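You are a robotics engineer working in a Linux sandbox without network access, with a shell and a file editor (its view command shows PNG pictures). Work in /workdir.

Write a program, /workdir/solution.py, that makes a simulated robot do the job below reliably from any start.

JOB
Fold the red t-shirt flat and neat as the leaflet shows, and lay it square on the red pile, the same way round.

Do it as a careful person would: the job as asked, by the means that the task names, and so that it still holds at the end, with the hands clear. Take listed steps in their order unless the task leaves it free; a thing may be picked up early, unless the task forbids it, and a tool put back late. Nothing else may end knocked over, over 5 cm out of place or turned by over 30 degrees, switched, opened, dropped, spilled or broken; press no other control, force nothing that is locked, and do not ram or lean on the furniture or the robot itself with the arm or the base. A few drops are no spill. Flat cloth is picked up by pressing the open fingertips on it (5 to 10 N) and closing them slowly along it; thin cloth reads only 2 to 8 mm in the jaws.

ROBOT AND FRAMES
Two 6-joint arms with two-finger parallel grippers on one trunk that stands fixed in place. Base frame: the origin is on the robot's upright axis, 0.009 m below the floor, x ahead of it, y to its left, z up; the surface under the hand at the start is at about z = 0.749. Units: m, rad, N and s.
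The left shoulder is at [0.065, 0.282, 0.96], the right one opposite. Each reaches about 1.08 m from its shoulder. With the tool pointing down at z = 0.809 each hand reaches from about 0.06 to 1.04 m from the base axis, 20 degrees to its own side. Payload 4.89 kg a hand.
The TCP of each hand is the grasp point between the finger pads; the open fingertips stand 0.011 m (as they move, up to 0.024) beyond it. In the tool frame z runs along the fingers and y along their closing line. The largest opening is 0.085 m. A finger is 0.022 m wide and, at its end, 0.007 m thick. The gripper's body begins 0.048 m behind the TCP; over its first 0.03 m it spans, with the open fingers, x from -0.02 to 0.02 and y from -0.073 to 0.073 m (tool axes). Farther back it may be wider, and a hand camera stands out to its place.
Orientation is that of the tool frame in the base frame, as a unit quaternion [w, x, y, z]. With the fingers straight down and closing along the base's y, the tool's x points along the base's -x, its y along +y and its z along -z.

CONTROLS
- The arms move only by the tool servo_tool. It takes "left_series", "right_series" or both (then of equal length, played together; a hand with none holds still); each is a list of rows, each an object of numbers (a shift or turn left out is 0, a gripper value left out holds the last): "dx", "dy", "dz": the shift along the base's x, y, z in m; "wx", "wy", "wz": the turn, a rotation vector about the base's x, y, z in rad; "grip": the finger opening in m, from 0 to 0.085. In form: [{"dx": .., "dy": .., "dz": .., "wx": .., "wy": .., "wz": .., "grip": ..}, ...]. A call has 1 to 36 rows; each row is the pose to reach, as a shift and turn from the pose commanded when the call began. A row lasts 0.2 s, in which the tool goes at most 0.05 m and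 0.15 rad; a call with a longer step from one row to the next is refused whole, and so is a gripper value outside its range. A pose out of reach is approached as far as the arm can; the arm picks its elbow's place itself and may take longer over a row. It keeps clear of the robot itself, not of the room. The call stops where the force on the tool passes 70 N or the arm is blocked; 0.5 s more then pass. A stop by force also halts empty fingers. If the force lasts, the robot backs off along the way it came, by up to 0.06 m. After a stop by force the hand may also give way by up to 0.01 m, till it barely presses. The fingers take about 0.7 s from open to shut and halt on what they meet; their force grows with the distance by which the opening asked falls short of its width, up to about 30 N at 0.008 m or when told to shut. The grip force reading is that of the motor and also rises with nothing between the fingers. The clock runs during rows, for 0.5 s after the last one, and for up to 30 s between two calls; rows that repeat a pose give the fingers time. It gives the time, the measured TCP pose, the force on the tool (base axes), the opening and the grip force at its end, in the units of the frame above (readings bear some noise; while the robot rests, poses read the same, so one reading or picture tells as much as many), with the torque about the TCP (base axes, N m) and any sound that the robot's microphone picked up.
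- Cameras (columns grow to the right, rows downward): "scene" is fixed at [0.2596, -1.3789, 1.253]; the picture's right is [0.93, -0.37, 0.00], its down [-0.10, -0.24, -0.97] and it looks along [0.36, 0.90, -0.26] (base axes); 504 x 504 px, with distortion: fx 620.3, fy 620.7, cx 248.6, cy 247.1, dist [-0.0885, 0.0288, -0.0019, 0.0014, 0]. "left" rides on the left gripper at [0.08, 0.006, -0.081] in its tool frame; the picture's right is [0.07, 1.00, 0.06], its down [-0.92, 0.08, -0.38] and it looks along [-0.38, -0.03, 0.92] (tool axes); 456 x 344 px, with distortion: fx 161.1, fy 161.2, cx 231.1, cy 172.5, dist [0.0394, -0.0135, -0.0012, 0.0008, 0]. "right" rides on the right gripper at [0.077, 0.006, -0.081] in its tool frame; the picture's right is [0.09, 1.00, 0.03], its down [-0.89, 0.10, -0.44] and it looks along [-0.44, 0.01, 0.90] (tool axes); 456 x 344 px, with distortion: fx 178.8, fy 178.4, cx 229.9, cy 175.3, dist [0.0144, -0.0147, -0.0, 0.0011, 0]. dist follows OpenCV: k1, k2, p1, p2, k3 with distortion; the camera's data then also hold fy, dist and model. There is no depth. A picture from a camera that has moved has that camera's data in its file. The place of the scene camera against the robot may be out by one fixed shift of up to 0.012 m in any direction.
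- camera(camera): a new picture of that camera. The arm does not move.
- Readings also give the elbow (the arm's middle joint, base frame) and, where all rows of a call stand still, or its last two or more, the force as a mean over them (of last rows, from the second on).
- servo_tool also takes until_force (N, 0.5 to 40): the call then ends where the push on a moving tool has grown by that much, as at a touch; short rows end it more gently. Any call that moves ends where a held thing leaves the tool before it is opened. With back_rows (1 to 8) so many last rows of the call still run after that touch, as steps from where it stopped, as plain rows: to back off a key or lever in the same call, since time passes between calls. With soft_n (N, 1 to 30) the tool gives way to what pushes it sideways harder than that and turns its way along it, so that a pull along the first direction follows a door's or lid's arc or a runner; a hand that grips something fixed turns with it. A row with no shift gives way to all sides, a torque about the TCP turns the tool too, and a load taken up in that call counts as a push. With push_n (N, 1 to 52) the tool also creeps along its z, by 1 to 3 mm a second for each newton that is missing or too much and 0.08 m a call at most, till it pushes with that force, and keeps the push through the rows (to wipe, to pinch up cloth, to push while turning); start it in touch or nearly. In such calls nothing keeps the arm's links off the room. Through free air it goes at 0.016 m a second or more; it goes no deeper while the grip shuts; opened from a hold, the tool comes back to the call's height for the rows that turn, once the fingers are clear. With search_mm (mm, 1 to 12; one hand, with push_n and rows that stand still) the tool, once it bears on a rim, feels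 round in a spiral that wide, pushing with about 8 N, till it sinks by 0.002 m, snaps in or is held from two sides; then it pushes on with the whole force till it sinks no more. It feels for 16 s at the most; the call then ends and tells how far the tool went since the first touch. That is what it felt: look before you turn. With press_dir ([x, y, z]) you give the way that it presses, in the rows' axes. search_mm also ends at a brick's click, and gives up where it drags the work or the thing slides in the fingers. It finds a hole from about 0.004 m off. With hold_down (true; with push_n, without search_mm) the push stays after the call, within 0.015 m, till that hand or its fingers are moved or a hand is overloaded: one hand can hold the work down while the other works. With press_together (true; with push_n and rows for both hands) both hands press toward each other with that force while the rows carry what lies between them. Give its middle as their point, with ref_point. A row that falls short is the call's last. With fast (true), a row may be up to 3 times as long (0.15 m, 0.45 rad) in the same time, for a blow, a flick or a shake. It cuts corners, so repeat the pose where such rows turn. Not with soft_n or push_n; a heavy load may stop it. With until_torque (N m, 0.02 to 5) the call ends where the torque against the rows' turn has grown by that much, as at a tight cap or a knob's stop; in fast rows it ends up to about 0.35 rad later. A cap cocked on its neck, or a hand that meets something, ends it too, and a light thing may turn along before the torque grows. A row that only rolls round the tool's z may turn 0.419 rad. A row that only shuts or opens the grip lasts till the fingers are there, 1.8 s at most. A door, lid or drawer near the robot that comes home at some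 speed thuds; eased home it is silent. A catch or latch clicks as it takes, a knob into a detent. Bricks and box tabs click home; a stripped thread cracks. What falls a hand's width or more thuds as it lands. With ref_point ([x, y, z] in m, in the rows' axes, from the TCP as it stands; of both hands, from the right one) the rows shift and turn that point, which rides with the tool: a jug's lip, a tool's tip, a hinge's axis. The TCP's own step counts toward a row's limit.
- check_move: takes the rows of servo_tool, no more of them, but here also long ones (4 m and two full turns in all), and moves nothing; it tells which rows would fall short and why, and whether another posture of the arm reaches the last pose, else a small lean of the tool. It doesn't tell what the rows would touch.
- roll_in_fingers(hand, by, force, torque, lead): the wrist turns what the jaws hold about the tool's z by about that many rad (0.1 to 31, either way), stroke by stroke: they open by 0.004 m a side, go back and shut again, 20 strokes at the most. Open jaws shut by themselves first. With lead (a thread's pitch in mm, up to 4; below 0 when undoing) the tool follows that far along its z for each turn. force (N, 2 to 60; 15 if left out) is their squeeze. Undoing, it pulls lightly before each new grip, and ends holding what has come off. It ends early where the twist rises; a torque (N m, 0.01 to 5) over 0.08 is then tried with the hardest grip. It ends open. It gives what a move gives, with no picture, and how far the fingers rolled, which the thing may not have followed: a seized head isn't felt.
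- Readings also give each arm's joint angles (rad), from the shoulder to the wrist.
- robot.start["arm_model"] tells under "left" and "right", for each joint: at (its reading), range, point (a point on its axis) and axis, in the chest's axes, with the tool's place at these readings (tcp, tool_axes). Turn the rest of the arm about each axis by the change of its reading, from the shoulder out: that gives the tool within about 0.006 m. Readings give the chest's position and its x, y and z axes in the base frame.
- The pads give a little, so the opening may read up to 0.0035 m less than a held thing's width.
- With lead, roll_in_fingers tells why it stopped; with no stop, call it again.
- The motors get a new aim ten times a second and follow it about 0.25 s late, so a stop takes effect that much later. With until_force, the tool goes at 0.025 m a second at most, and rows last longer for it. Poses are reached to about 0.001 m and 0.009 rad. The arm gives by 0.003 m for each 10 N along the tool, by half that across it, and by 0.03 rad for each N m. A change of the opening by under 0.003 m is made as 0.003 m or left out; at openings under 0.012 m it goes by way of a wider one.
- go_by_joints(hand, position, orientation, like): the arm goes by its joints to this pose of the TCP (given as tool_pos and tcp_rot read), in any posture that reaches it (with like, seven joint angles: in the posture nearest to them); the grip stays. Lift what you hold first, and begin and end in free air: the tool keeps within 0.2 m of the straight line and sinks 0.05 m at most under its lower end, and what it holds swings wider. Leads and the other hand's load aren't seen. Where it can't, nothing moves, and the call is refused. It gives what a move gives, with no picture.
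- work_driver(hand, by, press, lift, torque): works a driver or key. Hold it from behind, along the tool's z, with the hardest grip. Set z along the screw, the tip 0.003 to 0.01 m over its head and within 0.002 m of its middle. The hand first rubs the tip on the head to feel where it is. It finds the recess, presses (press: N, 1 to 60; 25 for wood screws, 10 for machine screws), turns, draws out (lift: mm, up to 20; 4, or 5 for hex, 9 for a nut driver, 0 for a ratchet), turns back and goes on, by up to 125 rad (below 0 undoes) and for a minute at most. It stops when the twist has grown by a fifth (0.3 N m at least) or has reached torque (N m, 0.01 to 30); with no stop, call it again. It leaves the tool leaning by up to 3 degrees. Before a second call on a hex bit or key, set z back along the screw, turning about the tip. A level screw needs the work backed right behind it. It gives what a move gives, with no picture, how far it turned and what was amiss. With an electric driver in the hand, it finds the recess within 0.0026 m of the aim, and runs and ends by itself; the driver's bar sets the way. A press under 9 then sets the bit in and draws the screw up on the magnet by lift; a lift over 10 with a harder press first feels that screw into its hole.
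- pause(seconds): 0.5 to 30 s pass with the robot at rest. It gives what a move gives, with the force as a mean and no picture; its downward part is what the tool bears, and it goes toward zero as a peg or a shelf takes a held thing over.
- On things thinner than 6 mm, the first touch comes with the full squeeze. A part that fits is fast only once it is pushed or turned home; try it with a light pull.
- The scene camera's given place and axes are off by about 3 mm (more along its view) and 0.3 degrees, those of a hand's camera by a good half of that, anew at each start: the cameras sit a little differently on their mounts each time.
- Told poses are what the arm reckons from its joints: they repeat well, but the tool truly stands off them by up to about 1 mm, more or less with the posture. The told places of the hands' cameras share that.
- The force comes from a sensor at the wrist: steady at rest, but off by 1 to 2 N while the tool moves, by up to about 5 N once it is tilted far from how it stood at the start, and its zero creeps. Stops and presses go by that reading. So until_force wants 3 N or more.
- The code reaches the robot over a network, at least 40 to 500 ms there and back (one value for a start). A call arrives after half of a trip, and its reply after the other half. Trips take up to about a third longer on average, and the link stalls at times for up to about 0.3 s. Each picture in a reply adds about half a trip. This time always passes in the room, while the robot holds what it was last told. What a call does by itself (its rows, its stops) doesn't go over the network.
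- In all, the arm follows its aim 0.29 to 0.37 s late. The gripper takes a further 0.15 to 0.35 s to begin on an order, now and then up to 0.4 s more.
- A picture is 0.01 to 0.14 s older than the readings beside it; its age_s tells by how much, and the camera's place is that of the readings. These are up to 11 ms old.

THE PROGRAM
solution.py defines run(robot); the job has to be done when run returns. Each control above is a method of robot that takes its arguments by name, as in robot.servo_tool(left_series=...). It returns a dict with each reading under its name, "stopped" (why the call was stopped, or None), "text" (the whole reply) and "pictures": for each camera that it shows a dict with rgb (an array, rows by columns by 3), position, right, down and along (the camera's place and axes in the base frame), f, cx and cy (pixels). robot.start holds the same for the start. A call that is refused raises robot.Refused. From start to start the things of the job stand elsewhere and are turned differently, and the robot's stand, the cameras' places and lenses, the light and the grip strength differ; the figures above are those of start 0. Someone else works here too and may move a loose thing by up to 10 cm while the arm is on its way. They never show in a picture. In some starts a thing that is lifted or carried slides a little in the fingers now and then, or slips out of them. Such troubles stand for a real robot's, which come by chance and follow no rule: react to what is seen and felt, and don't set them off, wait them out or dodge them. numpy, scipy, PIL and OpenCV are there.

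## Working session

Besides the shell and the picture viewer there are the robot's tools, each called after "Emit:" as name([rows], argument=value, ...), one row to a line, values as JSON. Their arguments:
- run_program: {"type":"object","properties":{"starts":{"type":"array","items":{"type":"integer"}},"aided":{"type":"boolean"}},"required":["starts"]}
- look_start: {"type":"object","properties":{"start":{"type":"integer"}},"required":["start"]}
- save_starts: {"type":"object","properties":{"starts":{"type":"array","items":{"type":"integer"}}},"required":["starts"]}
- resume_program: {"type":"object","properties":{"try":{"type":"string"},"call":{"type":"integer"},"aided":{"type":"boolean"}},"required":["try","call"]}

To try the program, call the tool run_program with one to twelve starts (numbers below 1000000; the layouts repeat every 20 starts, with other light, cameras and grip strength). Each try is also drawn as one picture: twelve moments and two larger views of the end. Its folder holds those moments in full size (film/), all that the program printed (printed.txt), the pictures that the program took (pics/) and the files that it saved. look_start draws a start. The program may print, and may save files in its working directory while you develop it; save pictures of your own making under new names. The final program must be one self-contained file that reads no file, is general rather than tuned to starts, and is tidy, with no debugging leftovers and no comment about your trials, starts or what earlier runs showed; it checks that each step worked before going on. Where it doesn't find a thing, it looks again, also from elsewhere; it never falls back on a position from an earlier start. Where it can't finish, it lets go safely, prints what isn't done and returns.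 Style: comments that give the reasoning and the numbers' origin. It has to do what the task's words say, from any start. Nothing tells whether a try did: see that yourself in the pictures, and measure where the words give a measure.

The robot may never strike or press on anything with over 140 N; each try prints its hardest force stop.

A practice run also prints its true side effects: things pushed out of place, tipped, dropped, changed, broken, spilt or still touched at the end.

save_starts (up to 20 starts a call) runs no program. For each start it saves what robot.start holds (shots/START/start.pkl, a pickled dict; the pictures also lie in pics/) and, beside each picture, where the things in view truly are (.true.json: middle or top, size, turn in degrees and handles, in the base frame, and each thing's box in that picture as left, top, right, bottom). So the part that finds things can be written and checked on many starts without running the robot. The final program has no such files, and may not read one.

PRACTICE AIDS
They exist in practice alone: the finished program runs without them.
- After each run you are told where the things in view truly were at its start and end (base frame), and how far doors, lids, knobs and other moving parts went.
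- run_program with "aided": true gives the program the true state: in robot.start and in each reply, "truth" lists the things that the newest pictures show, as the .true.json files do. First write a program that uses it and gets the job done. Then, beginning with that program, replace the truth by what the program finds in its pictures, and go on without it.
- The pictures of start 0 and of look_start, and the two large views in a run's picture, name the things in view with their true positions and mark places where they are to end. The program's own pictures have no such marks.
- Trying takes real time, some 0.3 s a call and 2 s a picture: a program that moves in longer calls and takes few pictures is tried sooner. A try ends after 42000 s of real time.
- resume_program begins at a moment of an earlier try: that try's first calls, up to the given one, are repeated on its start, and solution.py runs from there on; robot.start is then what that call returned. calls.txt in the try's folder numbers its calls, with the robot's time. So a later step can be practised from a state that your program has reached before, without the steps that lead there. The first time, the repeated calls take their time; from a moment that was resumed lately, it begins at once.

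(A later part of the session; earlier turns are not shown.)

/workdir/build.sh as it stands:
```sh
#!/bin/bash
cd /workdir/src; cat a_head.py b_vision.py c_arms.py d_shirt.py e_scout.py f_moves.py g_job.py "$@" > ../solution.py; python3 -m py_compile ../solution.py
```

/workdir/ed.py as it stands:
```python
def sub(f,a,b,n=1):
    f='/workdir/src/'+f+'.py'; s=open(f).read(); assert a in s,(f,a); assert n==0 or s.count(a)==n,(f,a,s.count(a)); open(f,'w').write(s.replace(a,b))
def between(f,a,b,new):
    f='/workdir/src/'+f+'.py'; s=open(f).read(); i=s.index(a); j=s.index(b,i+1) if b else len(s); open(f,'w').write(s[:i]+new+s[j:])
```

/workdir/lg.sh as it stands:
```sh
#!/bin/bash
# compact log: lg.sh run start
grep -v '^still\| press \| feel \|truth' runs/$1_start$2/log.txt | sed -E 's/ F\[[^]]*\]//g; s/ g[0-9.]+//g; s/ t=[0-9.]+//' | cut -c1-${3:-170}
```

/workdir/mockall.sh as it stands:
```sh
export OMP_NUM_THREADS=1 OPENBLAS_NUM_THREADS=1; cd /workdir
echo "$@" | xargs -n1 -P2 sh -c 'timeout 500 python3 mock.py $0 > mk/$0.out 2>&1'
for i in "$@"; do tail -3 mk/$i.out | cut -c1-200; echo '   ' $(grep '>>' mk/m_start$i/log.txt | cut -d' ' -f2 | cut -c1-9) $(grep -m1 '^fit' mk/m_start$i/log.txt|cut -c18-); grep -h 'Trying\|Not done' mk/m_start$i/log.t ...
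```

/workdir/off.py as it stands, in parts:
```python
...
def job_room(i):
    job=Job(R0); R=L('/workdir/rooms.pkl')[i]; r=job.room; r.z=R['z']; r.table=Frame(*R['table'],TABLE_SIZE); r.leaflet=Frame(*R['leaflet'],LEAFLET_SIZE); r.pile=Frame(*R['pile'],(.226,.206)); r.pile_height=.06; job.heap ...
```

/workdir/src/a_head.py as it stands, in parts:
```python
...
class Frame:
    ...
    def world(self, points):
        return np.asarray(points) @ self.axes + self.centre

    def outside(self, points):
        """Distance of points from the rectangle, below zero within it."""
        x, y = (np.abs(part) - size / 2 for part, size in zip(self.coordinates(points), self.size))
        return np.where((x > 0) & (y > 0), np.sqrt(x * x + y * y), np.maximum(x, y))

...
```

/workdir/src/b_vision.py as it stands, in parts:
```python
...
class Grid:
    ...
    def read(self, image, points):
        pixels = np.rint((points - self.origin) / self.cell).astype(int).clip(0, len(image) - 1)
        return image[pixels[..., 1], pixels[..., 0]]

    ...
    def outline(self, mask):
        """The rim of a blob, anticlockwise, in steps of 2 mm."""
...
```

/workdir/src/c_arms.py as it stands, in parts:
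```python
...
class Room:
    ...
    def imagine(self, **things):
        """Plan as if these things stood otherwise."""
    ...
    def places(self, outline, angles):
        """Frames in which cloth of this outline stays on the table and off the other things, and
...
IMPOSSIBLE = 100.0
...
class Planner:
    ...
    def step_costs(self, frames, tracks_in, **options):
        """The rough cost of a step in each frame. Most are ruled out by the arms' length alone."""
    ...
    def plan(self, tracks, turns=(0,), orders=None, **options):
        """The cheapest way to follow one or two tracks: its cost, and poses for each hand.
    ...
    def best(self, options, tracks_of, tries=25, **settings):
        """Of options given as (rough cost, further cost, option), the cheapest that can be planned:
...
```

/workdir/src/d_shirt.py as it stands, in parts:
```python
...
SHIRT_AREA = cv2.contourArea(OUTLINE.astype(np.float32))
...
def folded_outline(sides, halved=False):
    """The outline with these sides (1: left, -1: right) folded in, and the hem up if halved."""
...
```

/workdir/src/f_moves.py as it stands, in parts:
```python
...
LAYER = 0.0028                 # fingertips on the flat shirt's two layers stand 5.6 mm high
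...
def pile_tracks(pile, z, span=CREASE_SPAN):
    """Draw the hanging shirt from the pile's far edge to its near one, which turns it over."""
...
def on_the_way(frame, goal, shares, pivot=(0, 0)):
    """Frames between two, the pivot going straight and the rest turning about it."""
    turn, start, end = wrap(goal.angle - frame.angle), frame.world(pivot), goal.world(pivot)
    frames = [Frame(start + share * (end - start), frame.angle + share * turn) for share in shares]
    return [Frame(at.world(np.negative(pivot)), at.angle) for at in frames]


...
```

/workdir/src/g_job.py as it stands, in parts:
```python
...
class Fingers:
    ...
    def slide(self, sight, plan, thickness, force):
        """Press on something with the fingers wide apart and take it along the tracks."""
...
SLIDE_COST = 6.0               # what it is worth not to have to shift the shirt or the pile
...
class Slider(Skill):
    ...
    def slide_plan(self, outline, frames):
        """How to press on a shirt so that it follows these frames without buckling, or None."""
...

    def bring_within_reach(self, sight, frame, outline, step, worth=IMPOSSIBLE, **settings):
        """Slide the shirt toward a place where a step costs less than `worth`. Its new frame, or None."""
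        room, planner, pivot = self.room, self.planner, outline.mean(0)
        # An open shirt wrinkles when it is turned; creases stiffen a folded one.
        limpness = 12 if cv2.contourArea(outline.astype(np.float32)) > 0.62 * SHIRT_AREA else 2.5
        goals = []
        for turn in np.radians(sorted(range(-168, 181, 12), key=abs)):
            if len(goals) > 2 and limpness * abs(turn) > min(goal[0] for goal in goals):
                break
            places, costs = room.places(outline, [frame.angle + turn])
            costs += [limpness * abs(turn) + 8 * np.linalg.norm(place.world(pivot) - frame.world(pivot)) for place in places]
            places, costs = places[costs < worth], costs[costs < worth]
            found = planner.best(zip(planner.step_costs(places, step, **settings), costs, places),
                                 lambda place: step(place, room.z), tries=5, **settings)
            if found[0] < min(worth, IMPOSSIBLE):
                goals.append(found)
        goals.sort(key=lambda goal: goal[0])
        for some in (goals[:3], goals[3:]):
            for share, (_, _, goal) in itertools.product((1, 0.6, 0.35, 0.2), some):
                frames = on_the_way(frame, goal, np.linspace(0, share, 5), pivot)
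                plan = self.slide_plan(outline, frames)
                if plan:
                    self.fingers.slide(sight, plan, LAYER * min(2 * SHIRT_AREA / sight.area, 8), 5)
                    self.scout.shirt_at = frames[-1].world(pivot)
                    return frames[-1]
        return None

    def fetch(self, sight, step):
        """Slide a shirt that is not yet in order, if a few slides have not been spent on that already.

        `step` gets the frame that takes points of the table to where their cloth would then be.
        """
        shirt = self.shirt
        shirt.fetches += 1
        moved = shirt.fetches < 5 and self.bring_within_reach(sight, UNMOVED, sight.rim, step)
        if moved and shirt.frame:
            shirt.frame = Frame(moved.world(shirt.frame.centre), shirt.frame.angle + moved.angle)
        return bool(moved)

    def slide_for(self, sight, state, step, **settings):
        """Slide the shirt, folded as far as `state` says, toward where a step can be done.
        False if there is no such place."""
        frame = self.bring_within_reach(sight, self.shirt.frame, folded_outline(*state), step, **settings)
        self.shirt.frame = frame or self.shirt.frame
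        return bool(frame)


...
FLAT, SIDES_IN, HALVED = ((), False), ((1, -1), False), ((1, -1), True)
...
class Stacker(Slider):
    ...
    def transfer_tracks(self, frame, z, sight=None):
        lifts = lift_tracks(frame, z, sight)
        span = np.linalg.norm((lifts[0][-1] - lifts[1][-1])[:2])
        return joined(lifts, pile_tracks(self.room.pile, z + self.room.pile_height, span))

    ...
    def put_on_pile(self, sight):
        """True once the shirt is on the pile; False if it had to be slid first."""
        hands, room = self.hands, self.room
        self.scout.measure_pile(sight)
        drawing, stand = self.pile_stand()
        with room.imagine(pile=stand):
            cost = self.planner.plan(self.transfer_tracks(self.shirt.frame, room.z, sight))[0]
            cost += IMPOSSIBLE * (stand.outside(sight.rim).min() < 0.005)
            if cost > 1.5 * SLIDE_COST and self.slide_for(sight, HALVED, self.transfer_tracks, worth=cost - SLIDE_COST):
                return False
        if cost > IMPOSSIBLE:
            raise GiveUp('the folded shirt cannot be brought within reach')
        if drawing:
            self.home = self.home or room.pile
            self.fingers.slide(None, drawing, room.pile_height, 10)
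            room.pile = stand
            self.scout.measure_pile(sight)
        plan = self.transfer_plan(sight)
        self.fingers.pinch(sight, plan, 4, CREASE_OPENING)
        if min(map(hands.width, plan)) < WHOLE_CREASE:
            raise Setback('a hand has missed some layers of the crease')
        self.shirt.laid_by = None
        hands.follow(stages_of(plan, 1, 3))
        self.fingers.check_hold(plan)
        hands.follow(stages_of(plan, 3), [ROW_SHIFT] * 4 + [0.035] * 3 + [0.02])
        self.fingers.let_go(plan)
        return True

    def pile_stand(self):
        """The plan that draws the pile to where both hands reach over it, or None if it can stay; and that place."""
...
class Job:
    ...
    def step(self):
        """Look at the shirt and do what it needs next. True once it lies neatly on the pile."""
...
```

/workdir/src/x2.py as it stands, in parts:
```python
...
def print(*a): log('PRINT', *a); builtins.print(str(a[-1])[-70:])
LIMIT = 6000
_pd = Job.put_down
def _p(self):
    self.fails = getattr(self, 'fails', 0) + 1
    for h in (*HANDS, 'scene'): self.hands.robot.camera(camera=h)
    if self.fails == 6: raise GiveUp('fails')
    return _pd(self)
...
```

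```bash
cd /workdir && cat > t9.py <<'E'
exec(open('/workdir/off.py').read())
job=job_room(7); r=job.room; P=job.scout.planner; S=job.stacker
print(r.pile.centre,np.degrees(r.pile.angle),r.leaflet.centre)
print('stay',P.plan(pile_tracks(r.pile,r.z+.06),pressed=()))
d,stand=S.pile_stand(); print(d is not None,stand.centre,P.plan(pile_tracks(stand,r.z+.06),pressed=())[0]); r.pile=stand
for a in range(0,360,24):
    fs,c=r.places(folded_outline(*HALVED),[np.radians(a)]); rc=P.step_costs(fs,S.transfer_tracks); o=np.argsort(rc+c)[:12]
    print(a,len(fs),(rc<100).sum(),rc[o[:3]],fs[o[0]].centre,[int(P.plan(S.transfer_tracks(f,r.z))[0]) for f in fs[o]],[len(P.plan(S.transfer_tracks(f,r.z))[1]['left']) for f in fs[o[:3]]])
E
python3 t9.py
```

```text
[ 0.529 -0.576] -23.0 [ 0.748 -0.797]
stay (np.float64(255.62763931599295), {'left': array([[ 0.517, -0.652,  1.047,  1.169,  0.475, -1.114]]), 'right': array([[ 0.576, -0.514,  1.047,  1.169,  0.   ,  0.   ]])})
True [ 0.589 -0.436] 2.540887951970746
0 188 46 [4.34  4.354 4.404] [ 0.695 -0.088] [106, 107, 106, 107, 108, 107, 107, 106, 107, 107, 107, 107] [1, 1, 1]
24 183 60 [3.992 4.011 4.034] [ 0.744 -0.093] [106, 105, 105, 104, 106, 104, 106, 104, 104, 105, 104, 105] [1, 1, 1]
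48 192 76 [2.861 2.861 3.462] [ 0.671 -0.166] [10, 10, 13, 15, 10, 11, 11, 12, 13, 14, 12, 103] [11, 11, 11]
72 197 57 [4.099 4.105 4.201] [ 0.758 -0.188] [107, 107, 107, 107, 107, 107, 107, 108, 108, 109, 109, 9] [1, 1, 1]
96 183 29 [5.15  5.219 5.269] [ 0.806 -0.151] [109, 109, 109, 109, 109, 110, 111, 110, 9, 11, 10, 10] [1, 1, 1]
120 189 0 [108.64  108.803 108.895] [ 0.832 -0.116] [261, 262, 261, 104, 259, 261, 105, 261, 108, 111, 206, 213] [8, 8, 8]
144 204 0 [119.667 120.123 120.662] [ 0.736 -0.243] [237, 238, 238, 240, 240, 242, 243, 245, 247, 249, 261, 262] [1, 1, 1]
168 195 15 [3.332 3.373 6.337] [ 0.781 -0.215] [4, 4, 7, 5, 6, 2, 2, 2, 2, 10, 3, 3] [11, 11, 11]
192 182 25 [2.695 2.695 2.695] [ 0.865 -0.155] [3, 3, 3, 4, 2, 2, 2, 2, 5, 5, 7, 6] [11, 11, 11]
216 186 30 [2.071 2.227 1.968] [ 0.844 -0.108] [3, 3, 2, 3, 3, 3, 3, 3, 4, 3, 6, 5] [11, 11, 11]
240 197 49 [2.163 2.163 2.293] [ 0.805 -0.073] [3, 3, 3, 4, 3, 3, 3, 3, 4, 4, 3, 5] [11, 11, 11]
264 188 55 [2.258 2.258 2.163] [ 0.798 -0.053] [4, 4, 4, 4, 5, 5, 5, 4, 4, 6, 5, 6] [11, 11, 11]
288 186 60 [2.499 2.565 2.592] [ 0.766 -0.035] [6, 5, 6, 8, 6, 5, 4, 4, 5, 6, 8, 4] [11, 11, 11]
312 199 68 [2.562 2.574 2.599] [ 0.66  -0.089] [7, 8, 9, 8, 8, 11, 8, 8, 9, 8, 8, 7] [11, 11, 11]
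336 207 59 [2.753 2.796 2.797] [ 0.63 -0.13] [105, 104, 104, 105, 104, 105, 104, 103, 105, 105, 104, 104] [1, 1, 1]
```

```bash
cd /workdir && python3 - <<'E'
from ed import *
between('g_job','    def bring_within_reach(','    def fetch(','''    def slide_goals(self, frame, outline, step, worth=IMPOSSIBLE, **settings):
        """Places for the shirt where a step costs less than `worth`, the way there included; best first."""
        room, planner, pivot = self.room, self.planner, outline.mean(0)
        # An open shirt wrinkles when it is turned; creases stiffen a folded one.
        limpness = 12 if cv2.contourArea(outline.astype(np.float32)) > 0.62 * SHIRT_AREA else 2.5
        goals = {}
        for turn in np.radians(sorted(range(-168, 181, 12), key=abs)):
            if len(goals) > 2 and limpness * abs(turn) > min(goals.values()):
                break
            places, costs = room.places(outline, [frame.angle + turn])
            costs += [limpness * abs(turn) + 8 * np.linalg.norm(at.world(pivot) - frame.world(pivot)) for at in places]
            places, costs = places[costs < worth], costs[costs < worth]
            cost, _, place = planner.best(zip(planner.step_costs(places, step, **settings), costs, places),
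                                          lambda place: step(place, room.z), tries=5, **settings)
            if cost < min(worth, IMPOSSIBLE):
                goals[place] = cost
        return sorted(goals, key=goals.get)

    def bring_within_reach(self, sight, frame, outline, step, pile=None, **settings):
        """Slide the shirt as far toward a good place for a step as the hands can go with it.
        `pile` is where the pile is going to stand then. Gives the shirt's new frame, or None."""
        pivot = outline.mean(0)
        with self.room.imagine(pile=pile or self.room.pile):
            goals = self.slide_goals(frame, outline, step, **settings)
        for some in (goals[:3], goals[3:]):
            for share, goal in itertools.product((1, 0.6, 0.35, 0.2), some):
                frames = on_the_way(frame, goal, np.linspace(0, share, 5), pivot)
                plan = self.slide_plan(outline, frames)
                if plan:
                    self.fingers.slide(sight, plan, LAYER * min(2 * SHIRT_AREA / sight.area, 8), 5)
                    self.scout.shirt_at = frames[-1].world(pivot)
                    return frames[-1]
        return None

''')
sub('g_job','''            cost += IMPOSSIBLE * (stand.outside(sight.rim).min() < 0.005)
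            if cost > 1.5 * SLIDE_COST and self.slide_for(sight, HALVED, self.transfer_tracks, worth=cost - SLIDE_COST):
                return False
''','''        cost += IMPOSSIBLE * (stand.outside(sight.rim).min() < 0.005)
        worth = cost - SLIDE_COST
        if worth > SLIDE_COST / 2 and self.slide_for(sight, HALVED, self.transfer_tracks, pile=stand, worth=worth):
            return False
''')
E
./build.sh dev.py x2.py;  ./mockall.sh 7 227 38 247 18 19; grep slide mk/m_start{7,227,38,247,18,19}/log.txt | grep -v '#'
```

```text
room 7 sim 294 awake 95 cpu 76 on pile [-0.119 -0.102] [0.127 0.103]
    shake_out lay_by_he fold_side fold_side fold_hem put_on_pi bring_wit put_on_pi push_home push_home 0.006 [ 0.75 -0.269] 245.4
room 227 sim 259 awake 88 cpu 73 on pile [-0.121 -0.103] [0.127 0.101]
    shake_out lay_by_he fold_side fold_side fold_hem bring_wit fold_hem put_on_pi bring_wit 0.008 [ 0.759 -0.078] 155.5
room 38 sim 299 awake 105 cpu 72 on pile [-0.121 -0.102] [0.128 0.099]
    shake_out lay_by_he fold_side fold_side fold_hem bring_wit fold_hem put_on_pi push_home push_home push_home push_home 0.006 [ 0.787 -0.047] 178.0
room 247 sim 328 awake 108 cpu 33 on pile [-0.119 -0.104] [0.128 0.101]
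    shake_out fetch bring_wit shake_out lay_by_he fetch bring_wit lay_by_he fold_side fold_side bring_wit fold_side fold_hem bring_wit fold_hem put_on_pi 0.007 [0.804 0.067] 155.4
room 18 sim 250 awake 86 cpu 27 on pile [-0.12  -0.104] [0.126 0.102]
    shake_out lay_by_he fold_side fold_side fold_hem bring_wit fold_hem put_on_pi 0.005 [ 0.719 -0.038] 133.1
room 19 sim 369 awake 123 cpu 93 on pile [-0.12  -0.103] [0.126 0.1  ]
    shake_out fetch bring_wit shake_out lay_by_he fold_side fold_side bring_wit fold_side fold_hem bring_wit fold_hem put_on_pi bring_wit put_on_pi bring_wit push_home push_home push_home 0.007 [0.856 0.016] 174.4
mk/m_start7/log.txt:slide [ 0.747 -0.277] 245.0 [ 0.776 -0.091] 245.0
mk/m_start227/log.txt:slide [ 0.759 -0.079] 155.0 [ 0.781 -0.012] 47.0
mk/m_start38/log.txt:slide [ 0.787 -0.048] 178.0 [ 0.762 -0.042] 82.0
mk/m_start247/log.txt:slide [0. 0.] 0.0 [-0.19  -0.017] 0.0
mk/m_start247/log.txt:slide [0. 0.] 0.0 [ 0.082 -0.012] 0.0
mk/m_start247/log.txt:slide [0.803 0.066] 155.0 [0.958 0.025] 239.0
mk/m_start247/log.txt:slide [0.958 0.026] 239.0 [0.805 0.111] 71.0
mk/m_start18/log.txt:slide [ 0.719 -0.038] 133.0 [ 0.789 -0.019] 49.0
mk/m_start19/log.txt:slide [0. 0.] 0.0 [-0.053  0.322] -24.0
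mk/m_start19/log.txt:slide [0.856 0.015] 174.0 [0.991 0.056] 222.0
mk/m_start19/log.txt:slide [0.991 0.057] 222.0 [ 0.855 -0.04 ] 78.0
mk/m_start19/log.txt:slide [ 0.856 -0.032] 78.0 [ 0.813 -0.014] 78.0
```

```bash
cd /workdir && sed -i 's/^LIMIT = 6000/LIMIT = 5400/; s/self.fails == 6/self.fails == 9/' src/x2.py && ./build.sh dev.py x2.py
```

```text
(no output)
```

Emit:
run_program(starts=[419,415,247,201,18,207,7,38,227,28,11,39], aided=true)

```text
start 419: the program ran to its end; ended at 343 s after 225 calls; force stops 0; side effects: none; picture: runs/040_start419/film.png
truly, at the start (base frame, m): red t-shirt middle [0.982, 0.033, 0.779], its own corners (two of the hem, then the upper outer ends) [[0.923, 0.088, 0.751], [0.959, 0.013, 0.754], [0.932, -0.037, 0.751], [0.975, 0.138, 0.751]], the middle of its top edge [1.058, -0.035, 0.759], 18% lying open; folded red t-shirt middle [0.893, -0.518, 0.801], turned -76.0 degrees; folded red t-shirt middle [0.899, -0.523, 0.78], turned -75.0 degrees; folded red t-shirt middle [0.903, -0.513, 0.76], turned -78.0 degrees
truly, at the end (base frame, m): red t-shirt middle [0.825, 0.074, 0.763], its own corners (two of the hem, then the upper outer ends) [[0.853, 0.191, 0.757], [0.814, 0.192, 0.754], [0.828, 0.105, 0.754], [0.849, 0.114, 0.772]], the middle of its top edge [0.823, 0.188, 0.751], 27% lying open
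no clear way for the hands
earm on something outside); the commanded pose is now the measured one
hand): the arm was blocked; the commanded pose is now the measured one
hand): the arm was blocked; the commanded pose is now the measured one
earm on something outside); the commanded pose is now the measured one
earm on something outside); the commanded pose is now the measured one
earm on something outside); the commanded pose is now the measured one
earm on something outside); the commanded pose is now the measured one
earm on something outside); the commanded pose is now the measured one
Not done: folding the shirt and laying it on the pile (fails).
earm on something outside); the commanded pose is now the measured one
earm on something outside); the commanded pose is now the measured one
earm on something outside); the commanded pose is now the measured one
earm on something outside); the commanded pose is now the measured one
earm on something outside); the commanded pose is now the measured one
earm on something outside); the commanded pose is now the measured one
earm on something outside); the commanded pose is now the measured one
earm on something outside); the commanded pose is now the measured one
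hand): the arm was blocked; the commanded pose is now the measured one
earm on something outside); the commanded pose is now the measured one
rm on something outside); the commanded pose is now the measured one).
no clear way for the hands
earm on something outside); the commanded pose is now the measured one
earm on something outside); the commanded pose is now the measured one
earm on something outside); the commanded pose is now the measured one
earm on something outside); the commanded pose is now the measured one
earm on something outside); the commanded pose is now the measured one
hand): the arm was blocked; the commanded pose is now the measured one
earm on something outside); the commanded pose is now the measured one
earm on something outside); the commanded pose is now the measured one
hand): the arm was blocked; the commanded pose is now the measured one
rm on something outside); the commanded pose is now the measured one).

start 415: the program ran to its end; ended at 725 s after 276 calls; force stops 0; side effects: none; picture: runs/040_start415/film.png
truly, at the start (base frame, m): red t-shirt middle [0.924, 0.008, 0.778], its own corners (two of the hem, then the upper outer ends) [[0.878, 0.074, 0.75], [0.897, -0.006, 0.753], [0.86, -0.049, 0.749], [0.939, 0.112, 0.749]], the middle of its top edge [0.984, -0.075, 0.758], 18% lying open; folded red t-shirt middle [0.505, -0.241, 0.8], turned -156.0 degrees; folded red t-shirt middle [0.498, -0.248, 0.779], turned -155.0 degrees; folded red t-shirt middle [0.507, -0.249, 0.759], turned -157.0 degrees; shirt leaflet middle [0.793, -0.383, 0.881], turned -140.0 degrees
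truly, at the end (base frame, m): red t-shirt middle [0.93, 0.004, 0.767], its own corners (two of the hem, then the upper outer ends) [[0.761, 0.061, 0.75], [0.725, 0.043, 0.755], [0.945, -0.049, 0.756], [0.983, -0.085, 0.775]], the middle of its top edge [0.961, -0.134, 0.75], 25% lying open; folded red t-shirt middle [0.519, -0.222, 0.8], turned -161.0 degrees; folded red t-shirt middle [0.498, -0.249, 0.779], turned -155.0 degrees; folded red t-shirt middle [0.507, -0.249, 0.759], turned -157.0 degrees
e held thing left the tool; the commanded pose is now the measured one
On the pile: the print is 33 mm off, the cloth juts out by 25 mm.
Not done: folding the shirt and laying it on the pile (time).

start 247: the program ran to its end; ended at 785 s after 293 calls; force stops 0; side effects: none; picture: runs/040_start247/film.png
truly, at the start (base frame, m): red t-shirt middle [1.04, 0.087, 0.771], its own corners (two of the hem, then the upper outer ends) [[1.007, 0.16, 0.743], [1.01, 0.078, 0.745], [0.966, 0.042, 0.742], [1.074, 0.186, 0.742]], the middle of its top edge [1.083, -0.006, 0.75], 18% lying open; folded red t-shirt middle [0.716, -0.276, 0.793], turned -113.0 degrees; folded red t-shirt middle [0.72, -0.282, 0.772], turned -112.0 degrees; folded red t-shirt middle [0.729, -0.277, 0.751], turned -115.0 degrees; shirt leaflet middle [0.945, -0.489, 0.874], turned -128.0 degrees
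truly, at the end (base frame, m): red t-shirt middle [0.851, 0.102, 0.757], its own corners (two of the hem, then the upper outer ends) [[0.723, -0.051, 0.743], [0.792, 0.046, 0.781], [1.027, 0.341, 0.754], [0.726, -0.036, 0.76]], the middle of its top edge [0.913, 0.093, 0.763], 33% lying open
the shirt is no longer where it was seen
the shirt is no longer where it was seen
the shirt is no longer where it was seen
Not done: folding the shirt and laying it on the pile (time).

start 201: the program ran to its end; ended at 471 s after 168 calls; force stops 0; side effects: none; picture: runs/040_start201/film.png
truly, at the start (base frame, m): red t-shirt middle [0.964, 0.011, 0.774], its own corners (two of the hem, then the upper outer ends) [[1.042, -0.011, 0.746], [0.976, 0.039, 0.749], [0.978, 0.096, 0.745], [1.018, -0.08, 0.745]], the middle of its top edge [0.866, 0.037, 0.754], 18% lying open; shirt leaflet middle [0.679, 0.375, 0.877], turned 99.0 degrees
truly, at the end (base frame, m): red t-shirt middle [0.668, -0.249, 0.757], its own corners (two of the hem, then the upper outer ends) [[0.755, -0.169, 0.751], [0.734, -0.142, 0.746], [0.695, -0.269, 0.757], [0.65, -0.261, 0.763]], the middle of its top edge [0.732, -0.155, 0.746], 27% lying open; shirt leaflet middle [0.679, 0.375, 0.877], turned 99.0 degrees
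rt and laying it on the pile (the pile is out of reach for two hands).

start 18: the program ran to its end; ended at 846 s after 323 calls; force stops 0; side effects: none; picture: runs/040_start18/film.png
truly, at the start (base frame, m): red t-shirt middle [0.912, -0.069, 0.778], its own corners (two of the hem, then the upper outer ends) [[0.878, 0.004, 0.75], [0.883, -0.079, 0.753], [0.839, -0.115, 0.75], [0.945, 0.031, 0.75]], the middle of its top edge [0.957, -0.161, 0.758], 18% lying open; folded red t-shirt middle [0.48, -0.313, 0.8], turned -141.0 degrees; folded red t-shirt middle [0.475, -0.32, 0.779], turned -140.0 degrees; folded red t-shirt middle [0.482, -0.322, 0.759], turned -143.0 degrees; shirt leaflet middle [0.745, -0.518, 0.881], turned -137.0 degrees
truly, at the end (base frame, m): red t-shirt middle [0.789, 0.007, 0.751], its own corners (two of the hem, then the upper outer ends) [[0.577, 0.038, 0.677], [0.743, 0.192, 0.719], [0.923, 0.079, 0.749], [0.689, -0.26, 0.759]], the middle of its top edge [0.766, -0.05, 0.754], 60% lying open; folded red t-shirt middle [0.48, -0.313, 0.8], turned -141.0 degrees; folded red t-shirt middle [0.475, -0.32, 0.779], turned -140.0 degrees; folded red t-shirt middle [0.482, -0.322, 0.759], turned -143.0 degrees; shirt leaflet middle [0.745, -0.518, 0.881], turned -137.0 degrees
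the shirt is no longer where it was seen
the shirt is no longer where it was seen
the shirt is no longer where it was seen
the shirt is no longer where it was seen
Not done: folding the shirt and laying it on the pile (time).

start 207: the program ran to its end; ended at 1679 s after 591 calls; force stops 0; side effects: none; picture: runs/040_start207/film.png
truly, at the start (base frame, m): red t-shirt middle [0.917, -0.137, 0.779], its own corners (two of the hem, then the upper outer ends) [[0.884, -0.063, 0.75], [0.888, -0.146, 0.753], [0.843, -0.181, 0.75], [0.952, -0.037, 0.75]], the middle of its top edge [0.961, -0.229, 0.758], 18% lying open; folded red t-shirt middle [0.594, -0.5, 0.801], turned -113.0 degrees; folded red t-shirt middle [0.597, -0.505, 0.78], turned -112.0 degrees; folded red t-shirt middle [0.606, -0.501, 0.759], turned -115.0 degrees
truly, at the end (base frame, m): red t-shirt middle [1.027, 0.049, 0.768], its own corners (two of the hem, then the upper outer ends) [[0.921, -0.072, 0.751], [1.086, -0.193, 0.753], [0.954, 0.012, 0.75], [0.984, 0.153, 0.752]], the middle of its top edge [0.937, 0.151, 0.751], 31% lying open; folded red t-shirt middle [0.61, -0.463, 0.801], turned -127.0 degrees; folded red t-shirt middle [0.606, -0.477, 0.78], turned -116.0 degrees; folded red t-shirt middle [0.599, -0.458, 0.759], turned -119.0 degrees
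the arms cannot reach for the next step
a hand has no cloth in it
a hand has missed some layers of the crease
a hand has missed some layers of the crease
On the pile: the print is 40 mm off, the cloth juts out by 32 mm.
Not done: folding the shirt and laying it on the pile (time).
Not done: putting the pile back (it took too many steps).

start 7: the program ran to its end; ended at 662 s after 258 calls; force stops 0; side effects: none; picture: runs/040_start7/film.png
truly, at the start (base frame, m): red t-shirt middle [0.853, -0.213, 0.766], its own corners (two of the hem, then the upper outer ends) [[0.82, -0.14, 0.737], [0.824, -0.222, 0.74], [0.779, -0.258, 0.737], [0.887, -0.114, 0.737]], the middle of its top edge [0.896, -0.306, 0.745], 18% lying open; folded red t-shirt middle [0.529, -0.576, 0.788], turned -113.0 degrees; folded red t-shirt middle [0.533, -0.582, 0.767], turned -112.0 degrees; folded red t-shirt middle [0.542, -0.577, 0.746], turned -115.0 degrees
truly, at the end (base frame, m): red t-shirt middle [0.527, -0.567, 0.813], its own corners (two of the hem, then the upper outer ends) [[0.665, -0.593, 0.805], [0.591, -0.674, 0.806], [0.543, -0.558, 0.803], [0.55, -0.605, 0.807]], the middle of its top edge [0.633, -0.629, 0.802], 27% lying open; folded red t-shirt middle [0.538, -0.571, 0.788], turned -120.0 degrees; folded red t-shirt middle [0.542, -0.576, 0.767], turned -119.0 degrees; folded red t-shirt middle [0.554, -0.564, 0.746], turned -121.0 degrees
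a hand fell short by 0.069 m
a hand fell short by 0.066 m
a hand fell short by 0.066 m
a hand fell short by 0.068 m
a hand fell short by 0.067 m
On the pile: the print is 6 mm off, the cloth juts out by 4 mm.
The shirt lies folded on the pile.

start 38: the program ran to its end; ended at 448 s after 164 calls; force stops 0; side effects: none; picture: runs/040_start38/film.png
truly, at the start (base frame, m): red t-shirt middle [0.919, -0.062, 0.771], its own corners (two of the hem, then the upper outer ends) [[0.843, -0.035, 0.743], [0.905, -0.09, 0.746], [0.9, -0.147, 0.743], [0.871, 0.031, 0.743]], the middle of its top edge [1.015, -0.095, 0.751], 18% lying open; folded red t-shirt middle [0.786, -0.54, 0.793], turned -96.0 degrees; folded red t-shirt middle [0.788, -0.549, 0.772], turned -95.0 degrees; folded red t-shirt middle [0.794, -0.546, 0.752], turned -98.0 degrees
truly, at the end (base frame, m): red t-shirt middle [0.782, -0.533, 0.818], its own corners (two of the hem, then the upper outer ends) [[0.918, -0.506, 0.806], [0.853, -0.653, 0.808], [0.841, -0.556, 0.828], [0.825, -0.546, 0.82]], the middle of its top edge [0.9, -0.55, 0.806], 29% lying open
On the pile: the print is 11 mm off, the cloth juts out by 15 mm.
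The shirt lies folded on the pile.

start 227: the program ran to its end; ended at 567 s after 226 calls; force stops 0; side effects: none; picture: runs/040_start227/film.png
truly, at the start (base frame, m): red t-shirt middle [0.911, -0.066, 0.773], its own corners (two of the hem, then the upper outer ends) [[0.878, 0.007, 0.745], [0.882, -0.076, 0.747], [0.837, -0.111, 0.744], [0.945, 0.033, 0.744]], the middle of its top edge [0.955, -0.159, 0.752], 18% lying open; folded red t-shirt middle [0.587, -0.429, 0.795], turned -113.0 degrees; folded red t-shirt middle [0.591, -0.435, 0.774], turned -112.0 degrees; folded red t-shirt middle [0.6, -0.43, 0.753], turned -115.0 degrees; shirt leaflet middle [0.816, -0.642, 0.876], turned -128.0 degrees
truly, at the end (base frame, m): red t-shirt middle [0.582, -0.434, 0.822], its own corners (two of the hem, then the upper outer ends) [[0.709, -0.442, 0.81], [0.65, -0.509, 0.824], [0.579, -0.482, 0.814], [0.611, -0.446, 0.825]], the middle of its top edge [0.679, -0.488, 0.807], 24% lying open; folded red t-shirt middle [0.587, -0.429, 0.795], turned -113.0 degrees; folded red t-shirt middle [0.591, -0.435, 0.774], turned -112.0 degrees; folded red t-shirt middle [0.6, -0.43, 0.753], turned -115.0 degrees
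On the pile: the print is 25 mm off, the cloth juts out by 4 mm.
The shirt lies folded on the pile.

start 28: the program ran to its end; ended at 722 s after 261 calls; force stops 0; side effects: none; picture: runs/040_start28/film.png
truly, at the start (base frame, m): red t-shirt middle [0.824, 0.074, 0.777], its own corners (two of the hem, then the upper outer ends) [[0.744, 0.063, 0.749], [0.825, 0.043, 0.751], [0.846, -0.01, 0.748], [0.739, 0.135, 0.748]], the middle of its top edge [0.925, 0.089, 0.757], 18% lying open; folded red t-shirt middle [0.833, -0.448, 0.799], turned -72.0 degrees; folded red t-shirt middle [0.839, -0.45, 0.778], turned -71.0 degrees; folded red t-shirt middle [0.843, -0.44, 0.757], turned -74.0 degrees
truly, at the end (base frame, m): red t-shirt middle [0.83, -0.451, 0.823], its own corners (two of the hem, then the upper outer ends) [[0.947, -0.381, 0.812], [0.949, -0.476, 0.819], [0.85, -0.459, 0.814], [0.891, -0.471, 0.829]], the middle of its top edge [0.945, -0.424, 0.813], 26% lying open
On the pile: the print is 10 mm off, the cloth juts out by 6 mm.
The shirt lies folded on the pile.

start 11: the program ran to its end; ended at 421 s after 159 calls; force stops 0; side effects: none; picture: runs/040_start11/film.png
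truly, at the start (base frame, m): red t-shirt middle [0.734, -0.042, 0.779], its own corners (two of the hem, then the upper outer ends) [[0.661, -0.007, 0.75], [0.717, -0.068, 0.753], [0.706, -0.124, 0.75], [0.696, 0.056, 0.75]], the middle of its top edge [0.826, -0.085, 0.758], 18% lying open; folded red t-shirt middle [0.667, -0.523, 0.8], turned -79.0 degrees; folded red t-shirt middle [0.673, -0.524, 0.78], turned -78.0 degrees; folded red t-shirt middle [0.678, -0.517, 0.759], turned -80.0 degrees
truly, at the end (base frame, m): red t-shirt middle [0.662, -0.513, 0.825], its own corners (two of the hem, then the upper outer ends) [[0.763, -0.457, 0.814], [0.765, -0.579, 0.812], [0.68, -0.491, 0.816], [0.713, -0.536, 0.83]], the middle of its top edge [0.787, -0.495, 0.812], 28% lying open; folded red t-shirt middle [0.672, -0.507, 0.8], turned -79.0 degrees; folded red t-shirt middle [0.679, -0.508, 0.78], turned -78.0 degrees; folded red t-shirt middle [0.681, -0.498, 0.759], turned -80.0 degrees
On the pile: the print is 13 mm off, the cloth juts out by 10 mm.
The shirt lies folded on the pile.

start 39: the program ran to its end; ended at 285 s after 193 calls; force stops 0; side effects: none; picture: runs/040_start39/film.png
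truly, at the start (base frame, m): red t-shirt middle [0.674, -0.035, 0.762], its own corners (two of the hem, then the upper outer ends) [[0.615, 0.019, 0.734], [0.65, -0.055, 0.736], [0.623, -0.105, 0.733], [0.667, 0.069, 0.733]], the middle of its top edge [0.75, -0.104, 0.741], 18% lying open; folded red t-shirt middle [0.585, -0.587, 0.784], turned -76.0 degrees; folded red t-shirt middle [0.59, -0.591, 0.763], turned -75.0 degrees; folded red t-shirt middle [0.595, -0.582, 0.742], turned -78.0 degrees
truly, at the end (base frame, m): red t-shirt middle [0.629, -0.13, 0.738], its own corners (two of the hem, then the upper outer ends) [[0.857, -0.064, 0.741], [0.899, -0.204, 0.743], [0.535, -0.356, 0.734], [0.51, -0.173, 0.753]], the middle of its top edge [0.405, -0.143, 0.734], 72% lying open; folded red t-shirt middle [0.585, -0.587, 0.784], turned -76.0 degrees; folded red t-shirt middle [0.59, -0.591, 0.763], turned -75.0 degrees; folded red t-shirt middle [0.595, -0.582, 0.742], turned -78.0 degrees; shirt leaflet middle [0.912, -0.602, 0.865], turned -90.0 degrees
a hand fell short by 0.048 m
a hand fell short by 0.076 m
a hand fell short by 0.098 m
a hand fell short by 0.123 m
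a hand fell short by 0.126 m
a hand fell short by 0.127 m
a hand fell short by 0.128 m
d (arm near the other arm); the commanded pose is now the measured one
a hand fell short by 0.129 m
Not done: folding the shirt and laying it on the pile (fails).
d (arm near the other arm); the commanded pose is now the measured one
d (arm near the other arm); the commanded pose is now the measured one
d (arm near the other arm); the commanded pose is now the measured one
d (arm near the other arm); the commanded pose is now the measured one
d (arm near the other arm); the commanded pose is now the measured one
d (arm near the other arm); the commanded pose is now the measured one
d (arm near the other arm); the commanded pose is now the measured one
d (arm near the other arm); the commanded pose is now the measured one
d (arm near the other arm); the commanded pose is now the measured one
d (arm near the other arm); the commanded pose is now the measured one
(arm near the other arm); the commanded pose is now the measured one).
a hand fell short by 0.760 m
d (arm near the other arm); the commanded pose is now the measured one
d (arm near the other arm); the commanded pose is now the measured one
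d (arm near the other arm); the commanded pose is now the measured one
d (arm near the other arm); the commanded pose is now the measured one
d (arm near the other arm); the commanded pose is now the measured one
d (arm near the other arm); the commanded pose is now the measured one
d (arm near the other arm); the commanded pose is now the measured one
d (arm near the other arm); the commanded pose is now the measured one
d (arm near the other arm); the commanded pose is now the measured one
(arm near the other arm); the commanded pose is now the measured one).
```

```bash
cd /workdir; ./lg.sh 040 39 190 | grep -v '^fit' | sed -n 14,48p; ls runs/040_start39; sed -n 66,72p runs/040_start39/calls.txt | cut -c1-300
```

```text
#49 [1154 +2.7] let_go l:[0.839 0.093 0.897] w0.0304 r:[0.87 -0.203 0.897] w0.03 
sight 55 [ 0.634 -0.099] 0.1719
>> fold_side cpu=105
#61 [1323 +3.0] pinch l:[0.822 0.082 0.759] w0.0032 r:[0.48 0.101 0.758] w0.0036 
#62 [1433 +3.2] fold l:[0.832 -0.031 0.771] w0.0032 r:[0.515 -0.157 0.768] w0.0036 
#63 [1497 +3.3] let_go l:[0.824 -0.044 0.893] w0.03 r:[0.52 -0.183 0.886] w0.0304 
sight 69 [ 0.644 -0.142] 0.1282
>> fold_side cpu=107
PRINT Trying again: a hand fell short by 0.048 m
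>> put_down cpu=108
#77 [1527 +3.3] let_go l:[0.54 -0.359 0.834] w0.0441 r:[0.877 -0.222 0.889] w0.0443 
PRINT Trying again: a hand fell short by 0.076 m
>> put_down cpu=108
#81 [1531 +2.4] let_go l:[0.534 -0.358 0.864] w0.0441 r:[0.876 -0.226 0.935] w0.0443 
PRINT Trying again: a hand fell short by 0.098 m
>> put_down cpu=108
#85 [1535 +2.3] let_go l:[0.532 -0.357 0.869] w0.0441 r:[0.876 -0.229 0.957] w0.0443 
PRINT Trying again: a hand fell short by 0.123 m
>> put_down cpu=108
#89 [1538 +2.1] let_go l:[0.532 -0.358 0.872] w0.0441 r:[0.875 -0.23 0.979] w0.0443 
PRINT Trying again: a hand fell short by 0.126 m
>> put_down cpu=108
#93 [1542 +2.1] let_go l:[0.531 -0.356 0.874] w0.0441 r:[0.875 -0.232 0.994] w0.0443 
PRINT Trying again: a hand fell short by 0.127 m
>> put_down cpu=108
#97 [1546 +2.1] let_go l:[0.531 -0.356 0.875] w0.0441 r:[0.874 -0.234 1.017] w0.0443 
PRINT Trying again: a hand fell short by 0.128 m
>> put_down cpu=108
#101 [1550 +1.9] let_go l:[0.531 -0.356 0.875] w0.0441 r:[0.874 -0.234 1.017] w0.0443 row 2 (left hand): the arm was blocked (arm near the other arm);
PRINT Trying again: stopped in row 2 (left hand): the arm was blocked (arm near the other arm); the commanded pose is now the measured one
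>> put_down cpu=108
#105 [1553 +2.1] let_go l:[0.531 -0.356 0.875] w0.0441 r:[0.874 -0.236 1.028] w0.0443 
PRINT Trying again: a hand fell short by 0.129 m
PRINT Not done: folding the shirt and laying it on the pile (fails).
>> put_down cpu=109
calls.txt
film
film.png
log.txt
pics
pk
printed.txt
room.pkl
solution.py
66 207.5 s servo_tool
67 207.7 s camera
68 212.4 s servo_tool
69 212.6 s camera
70 221.3 s servo_tool
71 221.5 s camera
72 221.8 s camera
```

View /workdir/runs/040_start39/film.png

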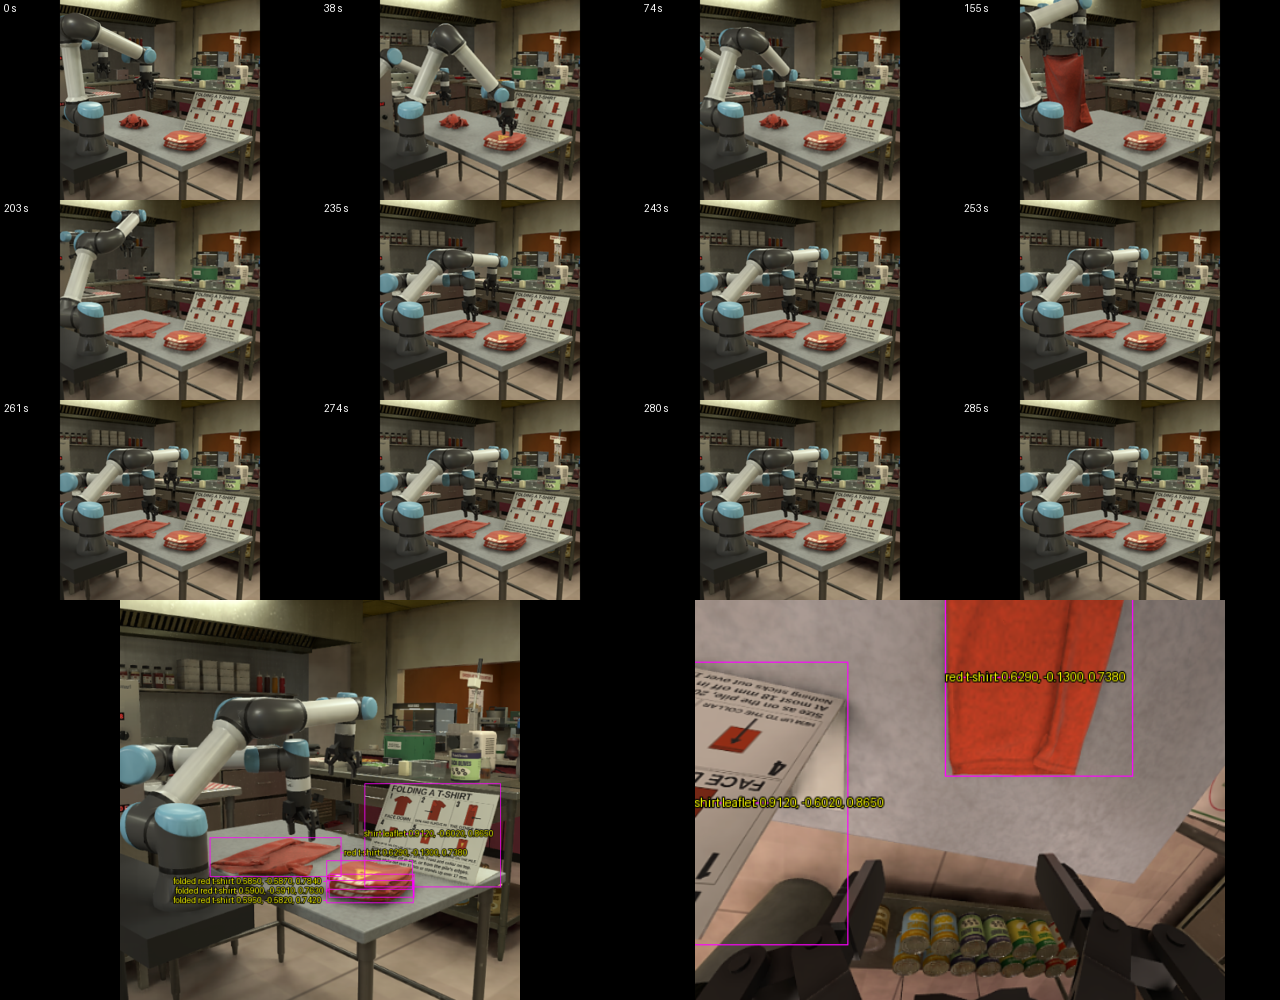

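```bash
cd /workdir && grep -h '^#7[03] ' runs/040_start39/log.txt | cut -c1-220; echo; ./lg.sh 040 7 200 | grep -B3 -A3 -m2 'fell short'; grep -B1 'fell short' runs/040_start7/log.txt | grep '^#' | cut -c1-200; grep '^>>\|^slide\|PRINT' runs/040_start7/log.txt | cut -c1-60 | tr '\n' ';'; echo; echo;  ./lg.sh 040 419 230 | grep -B9 -A12 -m1 'no clear'; cat runs/040_start39/pics/071*.json | head -c 900
```

```text
#73 [1523 t=223.7 +2.4] press l:[0.547 -0.358 0.785] F[0.4 0.0 -0.3] w0.0441 g0.1 r:[0.877 -0.219 0.806] F[-0.8 0.7 -0.1] w0.0443 g0.0 

fit [0.486 0.207] 0.006 [ 0.697 -0.221] 154.5
>> fold_hem cpu=30
>> bring_within_reach cpu=30
PRINT Trying again: a hand fell short by 0.069 m
>> put_down cpu=38
#91 [1798 +2.0] let_go l:[0.778 -0.254 0.948] w0.0851 r:[0.556 -0.157 0.938] w0.0851 
sight 97 [ 0.714 -0.232] 0.0841
fit [0.486 0.207] 0.006 [ 0.696 -0.221] 154.4
>> fold_hem cpu=39
>> bring_within_reach cpu=39
PRINT Trying again: a hand fell short by 0.066 m
>> put_down cpu=46
#105 [1837 +2.0] let_go l:[0.778 -0.255 0.945] w0.0851 r:[0.554 -0.156 0.937] w0.0851 
sight 111 [ 0.715 -0.232] 0.0844
#87 [1795 t=232.3 +1.4] press l:[0.798 -0.268 0.831] F[-0.7 0.3 0.2] w0.0851 g0.0 r:[0.58 -0.167 0.821] F[-0.5 0.7 0.3] w0.0851 g0.1 
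#101 [1834 t=265.9 +1.5] press l:[0.798 -0.268 0.828] F[-1.4 0.5 -0.2] w0.0851 g0.1 r:[0.579 -0.167 0.82] F[-0.3 1.0 -0.4] w0.0851 g0.1 
#115 [1872 t=298.1 +1.3] press l:[0.798 -0.268 0.827] F[-1.6 -0.2 1.0] w0.0851 g0.0 r:[0.58 -0.166 0.82] F[-0.5 0.3 -0.7] w0.0851 g0.2 
#129 [1911 t=330.7 +1.3] press l:[0.798 -0.268 0.83] F[-1.3 0.1 0.1] w0.0851 g0.0 r:[0.579 -0.167 0.82] F[-0.6 0.4 -0.5] w0.0851 g0.1 
#143 [1951 t=363.1 +1.3] press l:[0.799 -0.268 0.829] F[-1.6 -0.3 -0.4] w0.0851 g0.1 r:[0.579 -0.166 0.821] F[-1.6 0.5 -0.7] w0.0851 g0.1 
>> shake_out cpu=9;>> lay_by_hem cpu=17;>> fold_side cpu=27;>> fold_side cpu=29;>> fold_hem cpu=30;>> bring_within_reach cpu=30;PRINT Trying again: a hand fell short by 0.069 m;>> put_down cpu=38;>> fold_hem cpu=39;>> bring_within_reach cpu=39;PRINT Trying again: a hand fell short by 0.066 m;>> put_down cpu=46;>> fold_hem cpu=47;>> bring_within_reach cpu=47;PRINT Trying again: a hand fell short by 0.066 m;>> put_down cpu=55;>> fold_hem cpu=56;>> bring_within_reach cpu=56;PRINT Trying again: a hand fell short by 0.068 m;>> put_down cpu=64;>> fold_hem cpu=65;>> bring_within_reach cpu=65;PRINT Trying again: a hand fell short by 0.067 m;>> put_down cpu=73;>> shake_out cpu=74;>> fetch cpu=74;>> bring_within_reach cpu=74;slide [0. 0.] 0.0 [ 0.066 -0.045] 0.0;>> fold_hem cpu=76;>> bring_within_reach cpu=76;slide [ 0.76  -0.262] 154.0 [ 0.663 -0.224] 226.0;>> fold_hem cpu=85;>> put_on_pile cpu=86;>> bring_within_reach cpu=97;slide [ 0.657 -0.227] 223.0 [ 0.833 -0.044] 223.0;>> put_on_pile cpu=122;PRINT On the pile: the print is 6 mm off, the cloth juts out;PRINT The shirt lies folded on the pile.;>> push_home cpu=135;>> push_home cpu=135;>> push_home cpu=136;

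#91 [2134 +4.1] slide l:[0.864 0.074 0.764] w0.0855 r:[0.754 -0.154 0.762] w0.0864 
#92 [2166 +1.3] slide l:[0.865 0.074 0.841] w0.0852 r:[0.753 -0.154 0.839] w0.0852 
slide [ 0.804 -0.075] 178.0 [ 0.81  -0.035] 82.0
sight 98 [ 0.81  -0.036] 0.0939
fit [0.486 0.207] 0.02 [ 0.812 -0.04 ] 83.7
>> fold_hem cpu=34
#104 [2319 +3.0] pinch l:[0.715 -0.254 0.778] w0.0032 r:[0.857 -0.265 0.777] w0.0029 
#105 [2482 +5.3] fold l:[0.772 0.212 0.788] w0.0029 r:[0.888 0.173 0.796] w0.0029 
#106 [2532 +2.3] let_go l:[0.77 0.251 0.891] w0.0296 r:[0.864 0.165 0.914] w0.0296 
PRINT Trying again: no clear way for the hands
>> put_down cpu=35
#110 [2537 +2.5] let_go l:[0.768 0.278 0.908] w0.0296 r:[0.847 0.159 0.944] w0.0296 row 5 (left hand): the arm was blocked (forearm on something out
PRINT Trying again: stopped in row 5 (left hand): the arm was blocked (forearm on something outside); the commanded pose is now the measured one
>> put_down cpu=35
#114 [2541 +3.1] let_go l:[0.764 0.266 0.911] w0.0296 r:[0.84 0.159 0.952] w0.0296 row 4 (left hand): the arm was blocked; the commanded pose is no
PRINT Trying again: stopped in row 4 (left hand): the arm was blocked; the commanded pose is now the measured one
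>> put_down cpu=35
#118 [2545 +3.1] let_go l:[0.76 0.266 0.918] w0.0296 r:[0.829 0.156 0.97] w0.0296 row 4 (left hand): the arm was blocked; the commanded pose is no
PRINT Trying again: stopped in row 4 (left hand): the arm was blocked; the commanded pose is now the measured one
>> put_down cpu=35
#122 [2548 +2.2] let_go l:[0.758 0.276 0.925] w0.0296 r:[0.82 0.152 0.983] w0.0296 row 4 (left hand): the arm was blocked (forearm on something out
PRINT Trying again: stopped in row 4 (left hand): the arm was blocked (forearm on something outside); the commanded pose is now the measured onecat: 'runs/040_start39/pics/071*.json': No such file or directory
```

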